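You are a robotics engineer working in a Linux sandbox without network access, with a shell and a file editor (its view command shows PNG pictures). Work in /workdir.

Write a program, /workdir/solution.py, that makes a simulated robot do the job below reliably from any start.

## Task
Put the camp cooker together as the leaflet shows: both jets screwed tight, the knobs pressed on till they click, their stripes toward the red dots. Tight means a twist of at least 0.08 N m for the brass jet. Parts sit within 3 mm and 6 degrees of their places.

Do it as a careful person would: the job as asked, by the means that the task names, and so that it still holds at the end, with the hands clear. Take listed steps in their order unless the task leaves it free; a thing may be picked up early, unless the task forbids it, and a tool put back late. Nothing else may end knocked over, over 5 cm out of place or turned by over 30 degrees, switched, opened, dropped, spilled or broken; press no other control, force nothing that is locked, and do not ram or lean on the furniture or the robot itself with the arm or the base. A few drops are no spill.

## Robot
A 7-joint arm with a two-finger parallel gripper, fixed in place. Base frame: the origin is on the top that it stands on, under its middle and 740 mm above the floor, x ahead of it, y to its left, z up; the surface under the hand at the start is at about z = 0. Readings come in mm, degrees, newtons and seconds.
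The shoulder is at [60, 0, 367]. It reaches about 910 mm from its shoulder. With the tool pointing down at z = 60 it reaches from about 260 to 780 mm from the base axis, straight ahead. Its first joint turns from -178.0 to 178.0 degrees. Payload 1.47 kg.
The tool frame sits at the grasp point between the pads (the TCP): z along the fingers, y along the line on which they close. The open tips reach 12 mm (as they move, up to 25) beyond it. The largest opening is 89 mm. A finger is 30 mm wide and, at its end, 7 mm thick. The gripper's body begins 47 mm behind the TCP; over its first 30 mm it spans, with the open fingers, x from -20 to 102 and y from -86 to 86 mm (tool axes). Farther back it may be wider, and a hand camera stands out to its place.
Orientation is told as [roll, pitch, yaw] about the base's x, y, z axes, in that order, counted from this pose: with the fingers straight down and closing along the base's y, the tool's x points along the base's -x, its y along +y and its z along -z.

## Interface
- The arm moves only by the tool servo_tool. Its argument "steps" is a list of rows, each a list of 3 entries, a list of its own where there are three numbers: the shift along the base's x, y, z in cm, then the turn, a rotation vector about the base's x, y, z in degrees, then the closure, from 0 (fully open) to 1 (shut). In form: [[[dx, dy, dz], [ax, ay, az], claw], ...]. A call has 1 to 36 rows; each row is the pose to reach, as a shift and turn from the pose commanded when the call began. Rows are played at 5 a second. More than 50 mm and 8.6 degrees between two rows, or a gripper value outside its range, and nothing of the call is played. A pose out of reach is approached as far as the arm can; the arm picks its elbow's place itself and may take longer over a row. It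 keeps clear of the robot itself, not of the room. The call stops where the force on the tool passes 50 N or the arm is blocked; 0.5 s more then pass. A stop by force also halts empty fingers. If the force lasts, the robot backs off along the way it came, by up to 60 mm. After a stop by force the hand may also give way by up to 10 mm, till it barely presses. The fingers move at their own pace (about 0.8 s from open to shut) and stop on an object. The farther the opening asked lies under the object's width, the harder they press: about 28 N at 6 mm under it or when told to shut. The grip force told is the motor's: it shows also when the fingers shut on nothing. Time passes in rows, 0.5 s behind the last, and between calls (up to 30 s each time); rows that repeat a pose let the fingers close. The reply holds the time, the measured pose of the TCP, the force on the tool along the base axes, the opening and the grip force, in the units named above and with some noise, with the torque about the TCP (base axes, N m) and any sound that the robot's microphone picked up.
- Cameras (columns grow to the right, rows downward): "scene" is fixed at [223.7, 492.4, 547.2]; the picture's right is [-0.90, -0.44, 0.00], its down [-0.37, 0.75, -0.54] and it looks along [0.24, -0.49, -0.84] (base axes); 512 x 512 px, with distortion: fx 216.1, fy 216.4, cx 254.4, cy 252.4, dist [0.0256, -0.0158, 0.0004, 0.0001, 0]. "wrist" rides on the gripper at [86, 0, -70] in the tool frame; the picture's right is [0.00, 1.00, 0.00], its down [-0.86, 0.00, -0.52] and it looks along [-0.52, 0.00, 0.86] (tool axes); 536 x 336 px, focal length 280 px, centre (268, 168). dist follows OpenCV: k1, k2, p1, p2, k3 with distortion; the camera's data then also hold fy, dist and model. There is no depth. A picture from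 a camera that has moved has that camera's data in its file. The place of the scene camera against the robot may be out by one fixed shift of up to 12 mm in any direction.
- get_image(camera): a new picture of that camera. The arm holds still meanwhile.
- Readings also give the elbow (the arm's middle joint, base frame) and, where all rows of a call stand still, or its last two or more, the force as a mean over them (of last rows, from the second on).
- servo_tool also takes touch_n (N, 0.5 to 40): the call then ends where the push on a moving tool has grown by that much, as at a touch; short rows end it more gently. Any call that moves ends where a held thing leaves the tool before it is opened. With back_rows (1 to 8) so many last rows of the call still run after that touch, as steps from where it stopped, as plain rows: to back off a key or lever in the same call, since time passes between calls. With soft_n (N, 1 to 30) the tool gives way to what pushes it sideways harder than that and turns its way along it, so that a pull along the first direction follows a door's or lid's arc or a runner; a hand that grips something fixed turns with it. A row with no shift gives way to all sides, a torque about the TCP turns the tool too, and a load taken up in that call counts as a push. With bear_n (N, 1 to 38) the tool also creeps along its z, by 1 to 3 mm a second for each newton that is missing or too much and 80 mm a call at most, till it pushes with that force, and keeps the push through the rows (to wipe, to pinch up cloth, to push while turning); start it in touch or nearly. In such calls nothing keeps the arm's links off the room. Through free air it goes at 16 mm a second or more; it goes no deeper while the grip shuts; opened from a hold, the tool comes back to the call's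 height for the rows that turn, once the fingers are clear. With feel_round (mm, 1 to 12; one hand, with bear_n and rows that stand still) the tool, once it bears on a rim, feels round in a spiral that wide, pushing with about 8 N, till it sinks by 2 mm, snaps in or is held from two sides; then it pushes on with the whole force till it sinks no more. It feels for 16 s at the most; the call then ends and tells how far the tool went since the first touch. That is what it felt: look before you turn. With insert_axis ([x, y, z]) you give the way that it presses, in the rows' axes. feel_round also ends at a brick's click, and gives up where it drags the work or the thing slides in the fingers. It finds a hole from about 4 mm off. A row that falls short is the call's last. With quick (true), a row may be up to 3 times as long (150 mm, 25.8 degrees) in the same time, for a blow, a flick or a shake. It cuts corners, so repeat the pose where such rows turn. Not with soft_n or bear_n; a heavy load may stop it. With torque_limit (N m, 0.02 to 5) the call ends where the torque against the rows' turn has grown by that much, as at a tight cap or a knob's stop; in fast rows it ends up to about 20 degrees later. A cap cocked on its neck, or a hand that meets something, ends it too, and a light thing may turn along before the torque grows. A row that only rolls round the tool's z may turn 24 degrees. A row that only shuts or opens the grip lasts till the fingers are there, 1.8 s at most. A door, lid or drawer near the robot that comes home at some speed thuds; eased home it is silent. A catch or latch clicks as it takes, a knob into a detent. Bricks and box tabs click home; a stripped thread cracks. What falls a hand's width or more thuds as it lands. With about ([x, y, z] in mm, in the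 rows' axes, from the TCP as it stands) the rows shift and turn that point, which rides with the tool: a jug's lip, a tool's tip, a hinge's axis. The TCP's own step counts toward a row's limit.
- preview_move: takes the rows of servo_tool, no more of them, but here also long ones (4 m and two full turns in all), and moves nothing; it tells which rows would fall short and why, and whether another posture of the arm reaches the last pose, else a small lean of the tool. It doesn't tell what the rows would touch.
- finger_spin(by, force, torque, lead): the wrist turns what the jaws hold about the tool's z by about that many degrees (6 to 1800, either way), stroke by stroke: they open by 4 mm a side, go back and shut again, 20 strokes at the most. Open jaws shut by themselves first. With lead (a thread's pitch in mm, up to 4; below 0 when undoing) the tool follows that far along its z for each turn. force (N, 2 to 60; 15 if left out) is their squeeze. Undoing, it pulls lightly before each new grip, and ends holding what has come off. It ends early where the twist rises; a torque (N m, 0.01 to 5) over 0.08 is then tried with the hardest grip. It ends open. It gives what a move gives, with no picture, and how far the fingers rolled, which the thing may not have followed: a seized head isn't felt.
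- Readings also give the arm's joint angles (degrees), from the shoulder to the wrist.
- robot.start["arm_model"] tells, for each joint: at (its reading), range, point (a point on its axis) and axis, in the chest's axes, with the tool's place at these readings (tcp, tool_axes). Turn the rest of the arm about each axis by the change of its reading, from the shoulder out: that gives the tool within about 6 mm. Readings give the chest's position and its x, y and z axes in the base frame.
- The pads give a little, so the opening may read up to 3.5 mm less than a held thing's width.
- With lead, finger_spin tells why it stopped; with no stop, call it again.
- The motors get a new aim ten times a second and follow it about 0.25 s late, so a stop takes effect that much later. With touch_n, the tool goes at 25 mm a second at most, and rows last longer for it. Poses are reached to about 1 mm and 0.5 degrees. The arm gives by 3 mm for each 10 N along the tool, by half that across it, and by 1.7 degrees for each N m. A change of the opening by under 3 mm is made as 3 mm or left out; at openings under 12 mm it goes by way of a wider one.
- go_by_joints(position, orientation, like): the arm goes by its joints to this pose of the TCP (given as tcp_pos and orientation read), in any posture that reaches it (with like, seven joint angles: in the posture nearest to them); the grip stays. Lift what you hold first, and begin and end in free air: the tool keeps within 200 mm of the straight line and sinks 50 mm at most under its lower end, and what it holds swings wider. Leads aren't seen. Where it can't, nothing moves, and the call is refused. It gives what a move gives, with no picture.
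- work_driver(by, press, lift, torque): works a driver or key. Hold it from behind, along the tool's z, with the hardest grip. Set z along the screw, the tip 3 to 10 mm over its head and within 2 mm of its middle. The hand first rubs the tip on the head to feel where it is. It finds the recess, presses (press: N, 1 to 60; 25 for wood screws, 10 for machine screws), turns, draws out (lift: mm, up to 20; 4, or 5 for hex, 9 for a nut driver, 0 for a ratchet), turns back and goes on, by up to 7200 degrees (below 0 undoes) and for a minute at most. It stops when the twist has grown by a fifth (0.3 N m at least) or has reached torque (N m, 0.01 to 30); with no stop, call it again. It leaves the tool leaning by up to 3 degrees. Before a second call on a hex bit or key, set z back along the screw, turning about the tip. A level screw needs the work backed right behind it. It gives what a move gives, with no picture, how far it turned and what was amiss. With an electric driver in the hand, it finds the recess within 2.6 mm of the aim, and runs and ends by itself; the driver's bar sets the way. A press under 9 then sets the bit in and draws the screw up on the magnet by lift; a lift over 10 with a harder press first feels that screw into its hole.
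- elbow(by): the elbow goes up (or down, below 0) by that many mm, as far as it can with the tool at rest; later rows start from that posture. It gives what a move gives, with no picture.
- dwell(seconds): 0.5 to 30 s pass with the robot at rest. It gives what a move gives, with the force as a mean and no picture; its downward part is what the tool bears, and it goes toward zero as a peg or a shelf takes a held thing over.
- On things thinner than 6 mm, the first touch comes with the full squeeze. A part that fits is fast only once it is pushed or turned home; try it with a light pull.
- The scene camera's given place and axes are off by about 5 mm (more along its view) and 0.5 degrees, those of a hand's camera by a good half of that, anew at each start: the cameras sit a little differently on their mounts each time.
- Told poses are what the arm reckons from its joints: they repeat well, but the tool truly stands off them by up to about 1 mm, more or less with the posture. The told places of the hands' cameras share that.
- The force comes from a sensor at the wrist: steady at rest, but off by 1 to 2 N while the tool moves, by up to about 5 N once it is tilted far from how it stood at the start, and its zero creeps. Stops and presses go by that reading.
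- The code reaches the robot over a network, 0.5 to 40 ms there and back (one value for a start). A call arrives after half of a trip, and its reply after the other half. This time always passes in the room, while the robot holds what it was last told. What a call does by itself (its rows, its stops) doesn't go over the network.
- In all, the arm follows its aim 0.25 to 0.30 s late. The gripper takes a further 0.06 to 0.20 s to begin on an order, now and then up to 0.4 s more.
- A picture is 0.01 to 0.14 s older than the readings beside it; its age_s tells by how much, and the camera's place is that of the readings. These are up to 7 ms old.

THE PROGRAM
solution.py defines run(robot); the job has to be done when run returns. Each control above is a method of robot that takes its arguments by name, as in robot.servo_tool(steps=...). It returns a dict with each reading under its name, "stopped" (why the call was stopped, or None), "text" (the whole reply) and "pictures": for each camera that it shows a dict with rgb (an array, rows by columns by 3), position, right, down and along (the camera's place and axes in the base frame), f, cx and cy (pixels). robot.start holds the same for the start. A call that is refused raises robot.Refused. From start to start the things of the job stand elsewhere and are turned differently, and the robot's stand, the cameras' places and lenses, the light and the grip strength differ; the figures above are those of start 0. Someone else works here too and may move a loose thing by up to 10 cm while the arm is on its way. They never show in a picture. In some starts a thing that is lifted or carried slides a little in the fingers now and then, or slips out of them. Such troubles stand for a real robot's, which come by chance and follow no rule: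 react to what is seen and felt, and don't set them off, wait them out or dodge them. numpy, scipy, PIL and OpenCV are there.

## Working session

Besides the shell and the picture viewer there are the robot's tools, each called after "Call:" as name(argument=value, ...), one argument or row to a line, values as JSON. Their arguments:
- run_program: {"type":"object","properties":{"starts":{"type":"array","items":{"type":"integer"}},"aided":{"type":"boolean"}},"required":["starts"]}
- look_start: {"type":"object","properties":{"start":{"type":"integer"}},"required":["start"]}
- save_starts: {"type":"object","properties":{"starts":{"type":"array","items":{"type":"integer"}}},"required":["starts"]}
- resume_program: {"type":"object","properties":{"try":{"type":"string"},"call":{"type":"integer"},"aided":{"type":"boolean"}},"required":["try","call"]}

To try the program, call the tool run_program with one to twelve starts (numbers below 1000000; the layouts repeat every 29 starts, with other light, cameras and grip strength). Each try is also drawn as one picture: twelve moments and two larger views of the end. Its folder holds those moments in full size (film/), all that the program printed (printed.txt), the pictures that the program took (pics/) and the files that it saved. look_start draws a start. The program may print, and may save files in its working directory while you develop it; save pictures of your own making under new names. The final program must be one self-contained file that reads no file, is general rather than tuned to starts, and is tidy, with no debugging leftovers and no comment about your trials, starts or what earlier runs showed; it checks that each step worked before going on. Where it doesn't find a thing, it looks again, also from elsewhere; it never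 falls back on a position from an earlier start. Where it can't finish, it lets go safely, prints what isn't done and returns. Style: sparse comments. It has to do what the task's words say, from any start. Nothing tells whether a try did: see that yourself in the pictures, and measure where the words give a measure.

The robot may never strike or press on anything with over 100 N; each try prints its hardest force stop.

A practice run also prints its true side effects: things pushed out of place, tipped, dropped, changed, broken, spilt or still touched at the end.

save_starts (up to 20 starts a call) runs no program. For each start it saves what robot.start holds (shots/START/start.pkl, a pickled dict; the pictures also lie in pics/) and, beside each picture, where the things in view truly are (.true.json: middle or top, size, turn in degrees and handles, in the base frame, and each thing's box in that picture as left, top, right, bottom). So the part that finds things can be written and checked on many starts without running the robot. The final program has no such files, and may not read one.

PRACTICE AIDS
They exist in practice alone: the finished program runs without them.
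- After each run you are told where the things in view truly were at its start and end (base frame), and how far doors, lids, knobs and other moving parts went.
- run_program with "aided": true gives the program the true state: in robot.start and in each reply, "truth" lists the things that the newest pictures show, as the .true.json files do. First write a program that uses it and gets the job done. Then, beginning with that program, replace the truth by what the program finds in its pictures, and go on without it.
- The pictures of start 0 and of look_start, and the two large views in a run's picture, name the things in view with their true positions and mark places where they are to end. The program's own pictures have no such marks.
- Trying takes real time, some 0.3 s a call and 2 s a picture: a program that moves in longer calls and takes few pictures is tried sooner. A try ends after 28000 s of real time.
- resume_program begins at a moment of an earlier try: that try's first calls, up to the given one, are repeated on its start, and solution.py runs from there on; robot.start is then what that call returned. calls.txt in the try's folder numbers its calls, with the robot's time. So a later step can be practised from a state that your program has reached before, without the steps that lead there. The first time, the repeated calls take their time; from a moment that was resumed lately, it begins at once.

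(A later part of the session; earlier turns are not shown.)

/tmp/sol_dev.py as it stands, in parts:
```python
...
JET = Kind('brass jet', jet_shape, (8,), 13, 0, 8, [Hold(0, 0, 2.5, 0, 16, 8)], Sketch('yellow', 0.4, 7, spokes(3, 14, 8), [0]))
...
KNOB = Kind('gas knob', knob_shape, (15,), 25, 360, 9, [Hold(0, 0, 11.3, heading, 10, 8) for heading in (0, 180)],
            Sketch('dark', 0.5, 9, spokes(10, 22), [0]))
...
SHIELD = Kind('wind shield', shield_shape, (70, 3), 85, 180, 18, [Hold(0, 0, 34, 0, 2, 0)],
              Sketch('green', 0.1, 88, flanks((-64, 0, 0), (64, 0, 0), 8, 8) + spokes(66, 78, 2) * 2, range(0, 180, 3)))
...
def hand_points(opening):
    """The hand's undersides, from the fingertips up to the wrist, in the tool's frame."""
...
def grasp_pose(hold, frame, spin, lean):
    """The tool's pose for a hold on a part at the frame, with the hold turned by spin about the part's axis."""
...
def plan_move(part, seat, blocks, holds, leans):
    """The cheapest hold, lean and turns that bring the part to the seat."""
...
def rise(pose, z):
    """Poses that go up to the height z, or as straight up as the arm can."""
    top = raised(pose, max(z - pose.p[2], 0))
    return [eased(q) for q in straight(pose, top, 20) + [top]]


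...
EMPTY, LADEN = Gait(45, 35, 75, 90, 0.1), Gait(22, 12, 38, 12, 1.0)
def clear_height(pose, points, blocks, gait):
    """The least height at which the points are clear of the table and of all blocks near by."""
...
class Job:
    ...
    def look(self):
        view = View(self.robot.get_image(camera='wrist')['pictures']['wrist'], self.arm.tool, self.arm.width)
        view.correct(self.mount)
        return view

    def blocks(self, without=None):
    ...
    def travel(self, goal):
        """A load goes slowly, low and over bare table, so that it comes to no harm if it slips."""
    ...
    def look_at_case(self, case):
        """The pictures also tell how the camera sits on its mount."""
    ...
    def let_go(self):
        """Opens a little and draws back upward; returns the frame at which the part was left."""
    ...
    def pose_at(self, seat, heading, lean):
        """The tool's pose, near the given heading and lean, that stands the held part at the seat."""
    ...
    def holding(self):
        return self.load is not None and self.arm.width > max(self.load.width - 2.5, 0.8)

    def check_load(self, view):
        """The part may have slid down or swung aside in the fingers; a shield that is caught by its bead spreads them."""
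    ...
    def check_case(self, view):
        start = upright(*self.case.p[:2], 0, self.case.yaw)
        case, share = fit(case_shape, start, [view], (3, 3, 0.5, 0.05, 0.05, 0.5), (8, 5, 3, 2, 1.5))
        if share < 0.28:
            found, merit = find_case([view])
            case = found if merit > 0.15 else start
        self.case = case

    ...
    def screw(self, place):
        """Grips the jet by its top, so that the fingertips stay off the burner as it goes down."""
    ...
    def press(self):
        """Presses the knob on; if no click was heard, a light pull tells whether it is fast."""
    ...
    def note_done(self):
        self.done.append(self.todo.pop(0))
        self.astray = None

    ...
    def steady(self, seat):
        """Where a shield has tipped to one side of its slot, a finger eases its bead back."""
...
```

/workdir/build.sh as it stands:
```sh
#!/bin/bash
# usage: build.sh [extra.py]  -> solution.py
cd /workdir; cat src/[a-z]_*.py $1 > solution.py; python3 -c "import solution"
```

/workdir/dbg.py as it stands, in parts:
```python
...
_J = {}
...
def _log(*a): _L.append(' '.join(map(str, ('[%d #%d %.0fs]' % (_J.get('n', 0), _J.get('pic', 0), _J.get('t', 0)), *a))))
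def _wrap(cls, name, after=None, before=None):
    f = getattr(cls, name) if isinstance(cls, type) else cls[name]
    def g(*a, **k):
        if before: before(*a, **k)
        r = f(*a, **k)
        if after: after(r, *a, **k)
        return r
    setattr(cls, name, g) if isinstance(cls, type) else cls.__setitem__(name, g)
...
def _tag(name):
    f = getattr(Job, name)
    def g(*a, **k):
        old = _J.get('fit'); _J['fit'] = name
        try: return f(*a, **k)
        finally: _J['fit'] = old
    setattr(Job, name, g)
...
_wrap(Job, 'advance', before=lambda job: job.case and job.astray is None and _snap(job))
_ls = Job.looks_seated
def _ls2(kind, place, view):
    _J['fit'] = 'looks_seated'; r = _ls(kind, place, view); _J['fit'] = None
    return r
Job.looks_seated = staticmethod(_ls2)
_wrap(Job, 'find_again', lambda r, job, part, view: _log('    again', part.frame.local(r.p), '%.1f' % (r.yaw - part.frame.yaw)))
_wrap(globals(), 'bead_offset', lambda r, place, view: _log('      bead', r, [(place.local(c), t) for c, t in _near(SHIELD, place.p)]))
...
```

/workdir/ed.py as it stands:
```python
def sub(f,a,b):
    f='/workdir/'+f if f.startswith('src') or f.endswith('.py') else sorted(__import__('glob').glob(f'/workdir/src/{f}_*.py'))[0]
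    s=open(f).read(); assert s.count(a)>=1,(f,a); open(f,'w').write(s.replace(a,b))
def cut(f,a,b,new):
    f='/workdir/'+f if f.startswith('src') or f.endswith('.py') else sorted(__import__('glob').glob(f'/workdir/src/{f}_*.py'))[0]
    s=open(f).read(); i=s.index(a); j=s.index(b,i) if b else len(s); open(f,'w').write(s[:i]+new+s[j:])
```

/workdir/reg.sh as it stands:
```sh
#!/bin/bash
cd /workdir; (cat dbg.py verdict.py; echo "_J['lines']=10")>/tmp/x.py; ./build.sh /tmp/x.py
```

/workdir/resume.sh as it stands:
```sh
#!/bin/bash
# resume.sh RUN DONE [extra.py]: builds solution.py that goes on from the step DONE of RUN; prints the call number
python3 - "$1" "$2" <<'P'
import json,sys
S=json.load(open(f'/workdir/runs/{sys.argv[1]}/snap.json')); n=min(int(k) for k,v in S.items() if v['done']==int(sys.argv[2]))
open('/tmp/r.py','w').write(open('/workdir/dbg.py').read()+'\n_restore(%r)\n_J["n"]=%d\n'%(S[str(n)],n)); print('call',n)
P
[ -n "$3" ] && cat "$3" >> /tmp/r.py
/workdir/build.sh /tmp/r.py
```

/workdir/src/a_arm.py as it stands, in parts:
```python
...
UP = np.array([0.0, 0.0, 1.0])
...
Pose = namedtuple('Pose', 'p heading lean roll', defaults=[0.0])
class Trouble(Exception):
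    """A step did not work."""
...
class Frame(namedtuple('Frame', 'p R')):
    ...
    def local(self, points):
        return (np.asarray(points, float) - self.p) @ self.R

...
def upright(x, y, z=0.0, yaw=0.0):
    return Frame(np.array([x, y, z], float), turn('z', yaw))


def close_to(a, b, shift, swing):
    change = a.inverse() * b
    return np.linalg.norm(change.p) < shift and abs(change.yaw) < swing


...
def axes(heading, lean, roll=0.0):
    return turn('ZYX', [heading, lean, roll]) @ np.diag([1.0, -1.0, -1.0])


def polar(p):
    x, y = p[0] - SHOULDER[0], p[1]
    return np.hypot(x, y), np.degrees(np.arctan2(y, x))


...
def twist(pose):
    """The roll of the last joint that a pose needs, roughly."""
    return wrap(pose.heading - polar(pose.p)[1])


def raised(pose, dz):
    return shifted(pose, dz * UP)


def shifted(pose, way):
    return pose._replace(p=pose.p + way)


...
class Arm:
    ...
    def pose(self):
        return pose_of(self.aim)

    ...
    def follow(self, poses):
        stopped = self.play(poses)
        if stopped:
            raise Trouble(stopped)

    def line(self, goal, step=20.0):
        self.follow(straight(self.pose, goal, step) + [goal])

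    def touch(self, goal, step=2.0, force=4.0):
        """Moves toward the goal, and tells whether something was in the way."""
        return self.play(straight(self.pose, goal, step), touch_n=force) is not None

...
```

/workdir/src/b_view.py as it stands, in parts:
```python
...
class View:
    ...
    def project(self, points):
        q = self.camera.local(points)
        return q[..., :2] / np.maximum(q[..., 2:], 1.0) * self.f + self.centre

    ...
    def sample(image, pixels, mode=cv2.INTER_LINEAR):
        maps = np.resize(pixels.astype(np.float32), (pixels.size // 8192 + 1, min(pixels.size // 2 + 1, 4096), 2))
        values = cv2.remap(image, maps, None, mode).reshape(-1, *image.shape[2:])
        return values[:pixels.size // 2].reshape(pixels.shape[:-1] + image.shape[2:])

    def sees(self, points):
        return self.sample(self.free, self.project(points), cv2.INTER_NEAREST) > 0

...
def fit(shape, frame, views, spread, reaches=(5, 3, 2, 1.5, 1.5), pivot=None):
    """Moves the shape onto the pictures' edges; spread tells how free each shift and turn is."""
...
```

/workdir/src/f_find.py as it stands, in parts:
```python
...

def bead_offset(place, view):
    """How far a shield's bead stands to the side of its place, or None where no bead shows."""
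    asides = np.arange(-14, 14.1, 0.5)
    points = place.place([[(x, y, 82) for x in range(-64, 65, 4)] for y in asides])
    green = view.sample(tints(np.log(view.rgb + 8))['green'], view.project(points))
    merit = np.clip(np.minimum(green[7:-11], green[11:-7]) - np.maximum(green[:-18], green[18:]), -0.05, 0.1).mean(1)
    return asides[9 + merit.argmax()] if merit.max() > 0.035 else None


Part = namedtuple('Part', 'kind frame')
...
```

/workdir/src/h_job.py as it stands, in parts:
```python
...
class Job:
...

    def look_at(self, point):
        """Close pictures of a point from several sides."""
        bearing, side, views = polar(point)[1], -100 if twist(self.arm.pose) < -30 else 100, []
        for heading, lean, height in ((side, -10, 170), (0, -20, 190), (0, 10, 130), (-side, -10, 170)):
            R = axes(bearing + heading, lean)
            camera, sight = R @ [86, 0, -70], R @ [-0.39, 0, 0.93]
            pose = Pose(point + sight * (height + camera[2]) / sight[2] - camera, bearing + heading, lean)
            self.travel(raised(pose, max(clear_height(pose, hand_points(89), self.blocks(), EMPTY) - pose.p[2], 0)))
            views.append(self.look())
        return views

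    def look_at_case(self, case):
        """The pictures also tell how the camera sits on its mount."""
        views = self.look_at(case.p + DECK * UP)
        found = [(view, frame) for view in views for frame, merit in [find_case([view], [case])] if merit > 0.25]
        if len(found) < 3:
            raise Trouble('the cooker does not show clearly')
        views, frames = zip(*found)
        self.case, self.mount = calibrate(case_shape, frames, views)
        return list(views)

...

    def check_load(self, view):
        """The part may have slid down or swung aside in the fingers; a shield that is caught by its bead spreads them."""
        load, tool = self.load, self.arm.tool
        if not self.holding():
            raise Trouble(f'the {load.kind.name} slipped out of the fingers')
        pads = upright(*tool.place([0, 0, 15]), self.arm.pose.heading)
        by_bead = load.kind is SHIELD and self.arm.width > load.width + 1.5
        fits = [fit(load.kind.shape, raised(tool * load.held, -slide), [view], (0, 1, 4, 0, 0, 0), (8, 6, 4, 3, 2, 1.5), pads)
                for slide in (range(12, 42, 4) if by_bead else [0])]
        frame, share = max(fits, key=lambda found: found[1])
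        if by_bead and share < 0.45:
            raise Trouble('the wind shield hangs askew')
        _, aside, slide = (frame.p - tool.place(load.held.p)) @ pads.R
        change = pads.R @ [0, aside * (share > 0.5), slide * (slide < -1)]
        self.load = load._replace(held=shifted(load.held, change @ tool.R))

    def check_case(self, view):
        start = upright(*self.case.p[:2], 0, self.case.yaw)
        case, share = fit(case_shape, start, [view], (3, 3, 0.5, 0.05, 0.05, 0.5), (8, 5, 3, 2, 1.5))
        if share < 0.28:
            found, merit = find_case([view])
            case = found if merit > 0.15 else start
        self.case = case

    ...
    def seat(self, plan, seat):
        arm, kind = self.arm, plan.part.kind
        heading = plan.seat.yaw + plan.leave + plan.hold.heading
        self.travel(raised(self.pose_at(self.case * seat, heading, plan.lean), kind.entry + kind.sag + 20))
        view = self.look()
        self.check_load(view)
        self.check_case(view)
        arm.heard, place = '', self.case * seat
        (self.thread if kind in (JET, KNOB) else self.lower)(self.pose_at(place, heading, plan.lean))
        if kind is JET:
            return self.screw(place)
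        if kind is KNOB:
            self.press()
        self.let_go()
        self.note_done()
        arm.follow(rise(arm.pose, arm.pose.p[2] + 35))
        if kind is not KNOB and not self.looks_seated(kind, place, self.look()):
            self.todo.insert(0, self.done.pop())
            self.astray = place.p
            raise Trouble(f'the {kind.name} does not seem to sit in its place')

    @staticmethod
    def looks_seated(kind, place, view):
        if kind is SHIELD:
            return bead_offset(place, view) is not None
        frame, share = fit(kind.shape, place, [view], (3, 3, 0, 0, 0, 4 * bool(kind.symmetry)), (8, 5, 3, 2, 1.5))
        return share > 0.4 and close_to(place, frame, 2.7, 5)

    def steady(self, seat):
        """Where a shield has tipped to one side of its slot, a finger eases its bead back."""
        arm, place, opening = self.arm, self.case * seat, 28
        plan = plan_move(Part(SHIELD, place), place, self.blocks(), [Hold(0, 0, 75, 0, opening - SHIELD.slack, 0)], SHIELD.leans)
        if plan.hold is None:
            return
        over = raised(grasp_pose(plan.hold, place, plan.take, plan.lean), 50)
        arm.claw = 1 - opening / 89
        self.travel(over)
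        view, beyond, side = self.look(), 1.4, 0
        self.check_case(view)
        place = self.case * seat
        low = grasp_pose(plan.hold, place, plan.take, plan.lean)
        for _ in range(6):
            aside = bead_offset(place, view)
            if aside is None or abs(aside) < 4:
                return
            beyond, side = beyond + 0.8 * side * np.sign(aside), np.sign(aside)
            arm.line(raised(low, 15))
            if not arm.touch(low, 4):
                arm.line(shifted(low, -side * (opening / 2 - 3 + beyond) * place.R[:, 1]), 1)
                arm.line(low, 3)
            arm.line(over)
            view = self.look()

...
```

Call:
run_program(
  starts=[74,75,77,58,59,60],
  aided=true,
)

```text
start 74: the program ran to its end; ended at 1046 s after 524 calls; force stops 0; side effects: none; picture: runs/066_start74/film.png
truly, at the start (base frame, mm): cooker case middle [282.0, 58.0, 39.0], turned -91.0 degrees; drip dish middle [236.0, 507.0, 7.0], turned -90.0 degrees; large burner ring middle [247.0, -275.0, 17.0], turned -121.0 degrees; large burner cap middle [135.0, -291.0, 8.0], turned -18.0 degrees; pan support middle [135.0, 381.0, 31.0], turned 58.0 degrees; drip dish middle [421.0, -254.0, 7.0], turned -84.0 degrees; small burner ring middle [499.0, -111.0, 17.0], turned 76.0 degrees; small burner cap middle [238.0, -193.0, 8.0], turned -176.0 degrees; pan support middle [515.0, -391.0, 31.0], turned 21.0 degrees; wind shield middle [360.0, 366.0, 49.0], turned -101.0 degrees; wind shield middle [401.0, 357.0, 49.0], turned -101.0 degrees; wind shield middle [443.0, 349.0, 49.0], turned -101.0 degrees; wind shield middle [484.0, 341.0, 49.0], turned -101.0 degrees; gas knob middle [349.0, -394.0, 13.0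], turned -85.0 degrees; brass jet middle [515.0, -262.0, 7.0], turned -62.0 degrees; gas knob middle [518.0, -23.0, 13.0], turned 165.0 degrees
truly, at the end (base frame, mm): cooker case middle [282.0, 58.0, 39.0], turned -91.0 degrees; drip dish middle [293.0, -15.0, 62.0], turned -170.0 degrees; large burner ring middle [296.0, 145.0, 74.0], turned -23.0 degrees; large burner cap middle [295.0, 146.0, 93.0], turned 91.0 degrees; pan support middle [295.0, 146.0, 86.0], turned -1.0 degrees; drip dish middle [295.0, 145.0, 62.0], turned -36.0 degrees; small burner ring middle [293.0, -15.0, 74.0], turned 105.0 degrees; small burner cap middle [294.0, -15.0, 93.0], turned -126.0 degrees; pan support middle [293.0, -16.0, 86.0], turned 89.0 degrees; wind shield middle [291.0, 225.0, 98.0], turned 179.0 degrees; wind shield middle [376.0, 141.0, 98.0], turned -91.0 degrees; wind shield middle [375.0, -12.0, 98.0], turned 89.0 degrees; wind shield middle [289.0, -201.0, 2.0], turned 165.0 degrees; gas knob middle [201.0, 146.0, 70.0], turned -91.0 degrees; gas knob middle [199.0, -14.0, 70.0], turned -91.0 degrees; cooker leaflet middle [658.0, 48.0, 133.0], turned -88.0 degrees
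tilts [0, 0, 0, 89]
VERDICT 15 wind shield [-83.8  85.7   0.3] tilt 0 yaw 90
[55 #14 68s] SURVEY 16 of 16 [285.4  65.4   0. ] -90.7 [ 1.2 -2.1 -4.8 -0.1  0.2  0.2 -0.1  0.  -0.1] [558.  5
[156 #30 445s] TROUBLE stopped in row 16: the held thing left the tool; the commanded pose is now the measured
[195 #38 504s] SEEK large burner ring 1.97 [ 395.5 -170.4   17.7] tilt 1 [(array([ 396., -171.,   17.]), 0)]
END 1045.6 todo []

start 75: the program ran to its end; ended at 992 s after 479 calls; force stops 0; side effects: none; picture: runs/066_start75/film.png
truly, at the start (base frame, mm): cooker case middle [370.0, 92.0, 39.0], turned -83.0 degrees; drip dish middle [-16.0, 459.0, 7.0], turned 116.0 degrees; large burner ring middle [280.0, -230.0, 17.0], turned 5.0 degrees; large burner cap middle [147.0, -298.0, 8.0], turned -85.0 degrees; pan support middle [159.0, 262.0, 31.0], turned 73.0 degrees; drip dish middle [410.0, -167.0, 7.0], turned -88.0 degrees; small burner ring middle [537.0, -189.0, 17.0], turned 83.0 degrees; small burner cap middle [180.0, -201.0, 8.0], turned -43.0 degrees; pan support middle [450.0, -290.0, 31.0], turned -90.0 degrees; wind shield middle [384.0, 436.0, 49.0], turned -110.0 degrees; wind shield middle [423.0, 421.0, 49.0], turned -110.0 degrees; wind shield middle [462.0, 407.0, 49.0], turned -110.0 degrees; wind shield middle [502.0, 392.0, 49.0], turned -110.0 degrees; gas knob middle [190.0, -71.0, 13.0], turned -35.0 degrees; brass jet middle [536.0, -303.0, 7.0], turned 17.0 degrees; gas knob middle [269.0, -379.0, 13.0], turned -25.0 degrees
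truly, at the end (base frame, mm): cooker case middle [369.0, 91.0, 39.0], turned -83.0 degrees; drip dish middle [390.0, 20.0, 62.0], turned 25.0 degrees; large burner ring middle [370.0, 179.0, 74.0], turned 83.0 degrees; large burner cap middle [370.0, 179.0, 93.0], turned 13.0 degrees; pan support middle [370.0, 180.0, 86.0], turned 7.0 degrees; drip dish middle [370.0, 179.0, 62.0], turned -40.0 degrees; small burner ring middle [391.0, 21.0, 74.0], turned -159.0 degrees; small burner cap middle [391.0, 21.0, 93.0], turned 24.0 degrees; pan support middle [390.0, 20.0, 86.0], turned -83.0 degrees; wind shield middle [356.0, 258.0, 98.0], turned -173.0 degrees; wind shield middle [450.0, 184.0, 98.0], turned -83.0 degrees; wind shield middle [397.0, -60.0, 98.0], turned -173.0 degrees; wind shield middle [471.0, 35.0, 98.0], turned 97.0 degrees; gas knob middle [297.0, 8.0, 70.0], turned -83.0 degrees; gas knob middle [277.0, 167.0, 70.0], turned -82.0 degrees; cooker leaflet middle [617.0, 91.0, 133.0], turned -92.0 degrees
tilts [0, 2, 0, 0]
VERDICT all right
[52 #14 67s] SURVEY 16 of 16 [372.8  98.6   0. ] -82.3 [-0.2  1.5  5.   0.1 -0.3  0.   0.  -0.  -0.3] [522.  8
[76 #17 223s] BRASS JET [ 164.9 -134.1] cost 14 lean 15 detour r167 b-52 t32 r417 b68 t0
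[338 #57 733s] GAS KNOB [191.5 -71.9] cost 16 lean 18 detour r148 b-28 t-4 r388 b-40 t0
END 991.8 todo []

start 77: the program ran to its end; ended at 1001 s after 496 calls; force stops 0; side effects: none; picture: runs/066_start77/film.png
truly, at the start (base frame, mm): cooker case middle [287.0, 74.0, 39.0], turned -93.0 degrees; drip dish middle [130.0, 483.0, 7.0], turned -146.0 degrees; large burner ring middle [412.0, -468.0, 17.0], turned -173.0 degrees; large burner cap middle [193.0, -394.0, 8.0], turned 100.0 degrees; pan support middle [187.0, 347.0, 31.0], turned 174.0 degrees; drip dish middle [423.0, -206.0, 7.0], turned -81.0 degrees; small burner ring middle [475.0, -73.0, 17.0], turned 114.0 degrees; small burner cap middle [325.0, -256.0, 8.0], turned -88.0 degrees; pan support middle [557.0, -304.0, 31.0], turned -146.0 degrees; wind shield middle [377.0, 384.0, 49.0], turned -79.0 degrees; wind shield middle [419.0, 392.0, 49.0], turned -79.0 degrees; wind shield middle [460.0, 400.0, 49.0], turned -79.0 degrees; wind shield middle [501.0, 407.0, 49.0], turned -79.0 degrees; gas knob middle [313.0, -381.0, 13.0], turned -86.0 degrees; gas knob middle [515.0, -178.0, 13.0], turned 71.0 degrees; shield rack middle [438.0, 395.0, 13.0], turned -79.0 degrees
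truly, at the end (base frame, mm): cooker case middle [286.0, 73.0, 39.0], turned -93.0 degrees; drip dish middle [303.0, 160.0, 62.0], turned 141.0 degrees; large burner ring middle [302.0, 160.0, 74.0], turned -86.0 degrees; large burner cap middle [303.0, 160.0, 93.0], turned -153.0 degrees; pan support middle [303.0, 160.0, 86.0], turned 87.0 degrees; drip dish middle [294.0, 0.0, 62.0], turned -54.0 degrees; small burner ring middle [294.0, -1.0, 74.0], turned 121.0 degrees; small burner cap middle [294.0, 0.0, 93.0], turned -51.0 degrees; pan support middle [294.0, 0.0, 86.0], turned -93.0 degrees; wind shield middle [303.0, 239.0, 98.0], turned 177.0 degrees; wind shield middle [384.0, 150.0, 98.0], turned -93.0 degrees; wind shield middle [376.0, 0.0, 98.0], turned -93.0 degrees; wind shield middle [285.0, -79.0, 98.0], turned 177.0 degrees; gas knob middle [209.0, 165.0, 70.0], turned -93.0 degrees; gas knob middle [200.0, 5.0, 70.0], turned -93.0 degrees; cooker leaflet middle [658.0, -12.0, 133.0], turned -88.0 degrees
tilts [0, 0, 0, 0]
VERDICT all right
[55 #14 68s] SURVEY 16 of 16 [290.7  80.6   0. ] -93.1 [-2.3 -1.5  0.2  0.1 -0.1 -0.  -0.   0.  -0. ] [560. -1
[306 #55 674s] GAS KNOB [ 516.6 -177.9] cost 20 lean 0 detour r489 b-21 t-24 r389 b-40 t60
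END 1000.9 todo []

start 58: the program ran to its end; ended at 957 s after 473 calls; force stops 0; side effects: none; picture: runs/066_start58/film.png
truly, at the start (base frame, mm): cooker case middle [272.0, 111.0, 39.0], turned -98.0 degrees; drip dish middle [69.0, 416.0, 7.0], turned -103.0 degrees; large burner ring middle [509.0, -414.0, 17.0], turned 88.0 degrees; large burner cap middle [179.0, -181.0, 8.0], turned -58.0 degrees; pan support middle [220.0, 365.0, 31.0], turned -90.0 degrees; drip dish middle [446.0, -167.0, 7.0], turned -93.0 degrees; small burner ring middle [342.0, -170.0, 17.0], turned -148.0 degrees; small burner cap middle [138.0, -302.0, 8.0], turned -93.0 degrees; pan support middle [463.0, -285.0, 31.0], turned 87.0 degrees; wind shield middle [400.0, 400.0, 49.0], turned -80.0 degrees; wind shield middle [442.0, 407.0, 49.0], turned -80.0 degrees; wind shield middle [483.0, 414.0, 49.0], turned -80.0 degrees; wind shield middle [524.0, 421.0, 49.0], turned -80.0 degrees; gas knob middle [264.0, -158.0, 13.0], turned -134.0 degrees; gas knob middle [448.0, 61.0, 13.0], turned 176.0 degrees; cooker leaflet middle [655.0, 72.0, 133.0], turned -85.0 degrees
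truly, at the end (base frame, mm): cooker case middle [272.0, 111.0, 39.0], turned -98.0 degrees; drip dish middle [273.0, 37.0, 62.0], turned 167.0 degrees; large burner ring middle [297.0, 195.0, 74.0], turned 169.0 degrees; large burner cap middle [296.0, 195.0, 93.0], turned 43.0 degrees; pan support middle [297.0, 195.0, 86.0], turned -98.0 degrees; drip dish middle [296.0, 195.0, 62.0], turned -1.0 degrees; small burner ring middle [273.0, 37.0, 74.0], turned -107.0 degrees; small burner cap middle [273.0, 37.0, 93.0], turned -1.0 degrees; pan support middle [272.0, 36.0, 86.0], turned 82.0 degrees; wind shield middle [377.0, 179.0, 98.0], turned -98.0 degrees; wind shield middle [355.0, 30.0, 98.0], turned -98.0 degrees; wind shield middle [257.0, -40.0, 98.0], turned 172.0 degrees; wind shield middle [304.0, 275.0, 98.0], turned 172.0 degrees; gas knob middle [203.0, 209.0, 70.0], turned -98.0 degrees; gas knob middle [180.0, 51.0, 70.0], turned -99.0 degrees; cooker leaflet middle [655.0, 72.0, 133.0], turned -85.0 degrees
tilts [0, 0, 2, 0]
VERDICT all right
[55 #14 66s] SURVEY 16 of 16 [275.8 117.7   0. ] -98.5 [ 1.7 -0.9 -1.3 -0.   0.2 -0.2  0.   0.1  0.1] [558.  6
END 957.1 todo []

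start 59: the program ran to its end; ended at 994 s after 499 calls; force stops 0; side effects: none; picture: runs/066_start59/film.png
truly, at the start (base frame, mm): cooker case middle [351.0, 59.0, 39.0], turned -107.0 degrees; drip dish middle [312.0, 543.0, 7.0], turned 102.0 degrees; large burner ring middle [315.0, -477.0, 17.0], turned -54.0 degrees; large burner cap middle [165.0, -400.0, 8.0], turned -10.0 degrees; pan support middle [62.0, 320.0, 31.0], turned -16.0 degrees; drip dish middle [435.0, -272.0, 7.0], turned -112.0 degrees; small burner ring middle [247.0, -222.0, 17.0], turned 168.0 degrees; small burner cap middle [254.0, -380.0, 8.0], turned 148.0 degrees; pan support middle [450.0, -444.0, 31.0], turned 154.0 degrees; wind shield middle [244.0, 368.0, 49.0], turned -94.0 degrees; wind shield middle [286.0, 365.0, 49.0], turned -94.0 degrees; wind shield middle [328.0, 362.0, 49.0], turned -94.0 degrees; wind shield middle [370.0, 359.0, 49.0], turned -94.0 degrees; gas knob middle [540.0, -293.0, 13.0], turned 34.0 degrees; shield rack middle [306.0, 364.0, 13.0], turned -94.0 degrees
truly, at the end (base frame, mm): cooker case middle [350.0, 59.0, 39.0], turned -107.0 degrees; drip dish middle [387.0, 139.0, 62.0], turned 36.0 degrees; large burner ring middle [387.0, 139.0, 74.0], turned 29.0 degrees; large burner cap middle [388.0, 139.0, 93.0], turned 92.0 degrees; pan support middle [387.0, 139.0, 86.0], turned -107.0 degrees; drip dish middle [340.0, -14.0, 62.0], turned -79.0 degrees; small burner ring middle [341.0, -14.0, 74.0], turned -149.0 degrees; small burner cap middle [341.0, -14.0, 93.0], turned -160.0 degrees; pan support middle [341.0, -14.0, 86.0], turned 163.0 degrees; wind shield middle [464.0, 111.0, 98.0],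 turned -107.0 degrees; wind shield middle [422.0, -34.0, 98.0], turned -107.0 degrees; wind shield middle [313.0, -89.0, 98.0], turned 163.0 degrees; wind shield middle [406.0, 216.0, 98.0], turned 163.0 degrees; gas knob middle [251.0, 13.0, 70.0], turned -107.0 degrees; gas knob middle [297.0, 166.0, 70.0], turned -107.0 degrees; cooker leaflet middle [641.0, 10.0, 133.0], turned -89.0 degrees
tilts [0, 1, 0, 2]
VERDICT all right
[53 #14 71s] SURVEY 16 of 16 [356.1  65.1   0. ] -107.2 [ 1.9 -2.5  2.5  0.4  0.   0.2  0.   0.1  0.1] [540.  
[80 #17 228s] BRASS JET [ 160.5 -165.9] cost 11 lean 9 detour r192 b-58 t-1 r298 b-72 t0
END 993.6 todo []

start 60: the program ran to its end; ended at 1315 s after 652 calls; force stops 0; side effects: none; picture: runs/066_start60/film.png
truly, at the start (base frame, mm): cooker case middle [282.0, 26.0, 39.0], turned -95.0 degrees; drip dish middle [253.0, 495.0, 7.0], turned -72.0 degrees; large burner ring middle [72.0, -192.0, 17.0], turned -31.0 degrees; large burner cap middle [244.0, -416.0, 8.0], turned 52.0 degrees; pan support middle [156.0, 308.0, 31.0], turned 157.0 degrees; drip dish middle [428.0, -238.0, 7.0], turned -77.0 degrees; small burner ring middle [337.0, -281.0, 17.0], turned -89.0 degrees; small burner cap middle [170.0, -241.0, 8.0], turned 169.0 degrees; pan support middle [478.0, -408.0, 31.0], turned -92.0 degrees; wind shield middle [394.0, 342.0, 49.0], turned -87.0 degrees; wind shield middle [436.0, 344.0, 49.0], turned -87.0 degrees; wind shield middle [478.0, 346.0, 49.0], turned -87.0 degrees; wind shield middle [520.0, 348.0, 49.0], turned -87.0 degrees; brass jet middle [346.0, -191.0, 7.0], turned -21.0 degrees; gas knob middle [467.0, -121.0, 13.0], turned -47.0 degrees; brass jet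 middle [489.0, -326.0, 7.0], turned 168.0 degrees
truly, at the end (base frame, mm): cooker case middle [282.0, 26.0, 39.0], turned -95.0 degrees; drip dish middle [288.0, -48.0, 62.0], turned -149.0 degrees; large burner ring middle [301.0, 112.0, 74.0], turned -92.0 degrees; large burner cap middle [301.0, 112.0, 93.0], turned 136.0 degrees; pan support middle [301.0, 111.0, 86.0], turned 86.0 degrees; drip dish middle [300.0, 112.0, 62.0], turned -29.0 degrees; small burner ring middle [288.0, -48.0, 74.0], turned -53.0 degrees; small burner cap middle [288.0, -47.0, 93.0], turned -136.0 degrees; pan support middle [288.0, -48.0, 86.0], turned -94.0 degrees; wind shield middle [304.0, 193.0, 98.0], turned 175.0 degrees; wind shield middle [383.0, 101.0, 98.0], turned -95.0 degrees; wind shield middle [369.0, -50.0, 98.0], turned 85.0 degrees; wind shield middle [277.0, -125.0, 98.0], turned 175.0 degrees; gas knob middle [207.0, 119.0, 70.0], turned -94.0 degrees; gas knob middle [194.0, -40.0, 70.0], turned -95.0 degrees; cooker leaflet middle [662.0, 14.0, 133.0], turned -96.0 degrees
tilts [2, 0, 2, 2]
VERDICT 11 gas knob [-159.8    0.1    0. ] tilt 0 yaw 1
[57 #14 68s] SURVEY 16 of 16 [285.7  32.9   0. ] -94.5 [ 3.  -0.2 -6.2 -0.1 -0.  -0.2 -0.1  0.  -0.1] [564.  3
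[131 #26 401s] TROUBLE stopped in row 21: the held thing left the tool; the commanded pose is now the measured
[148 #30 428s] SEEK drip dish 2.18 [319.8 265.9   7.7] tilt 0 [(array([319., 266.,   7.]), 0)]
[183 #36 487s] TROUBLE stopped in row 14: the held thing left the tool; the commanded pose is now the measured
[214 #44 538s] SEEK large burner ring 2.05 [ 241.1 -330.2   17. ] tilt 180 [(array([ 241., -330.,   17.]), 180
[214 #44 538s] REGRIP cost 37 [ 240.5 -330.7   27.8] tw -74 35 -> -50.0 0
[246 #48 615s] SEEK large burner ring 1.75 [ 240.8 -305.6   25.3] tilt 67 [(array([ 241., -305.,   25.]), 67)]
[246 #48 615s] REGRIP cost 2 [ 253.5 -312.5   41.8] tw 28 25 -> -42.06706567737338 -0
[277 #52 682s] SEEK large burner ring 2.04 [ 249.  -317.3   18. ] tilt 1 [(array([ 249., -317.,   17.]), 0)]
[331 #62 769s] TROUBLE stopped in row 12: the held thing left the tool; the commanded pose is now the measured
END 1314.6 todo []
```

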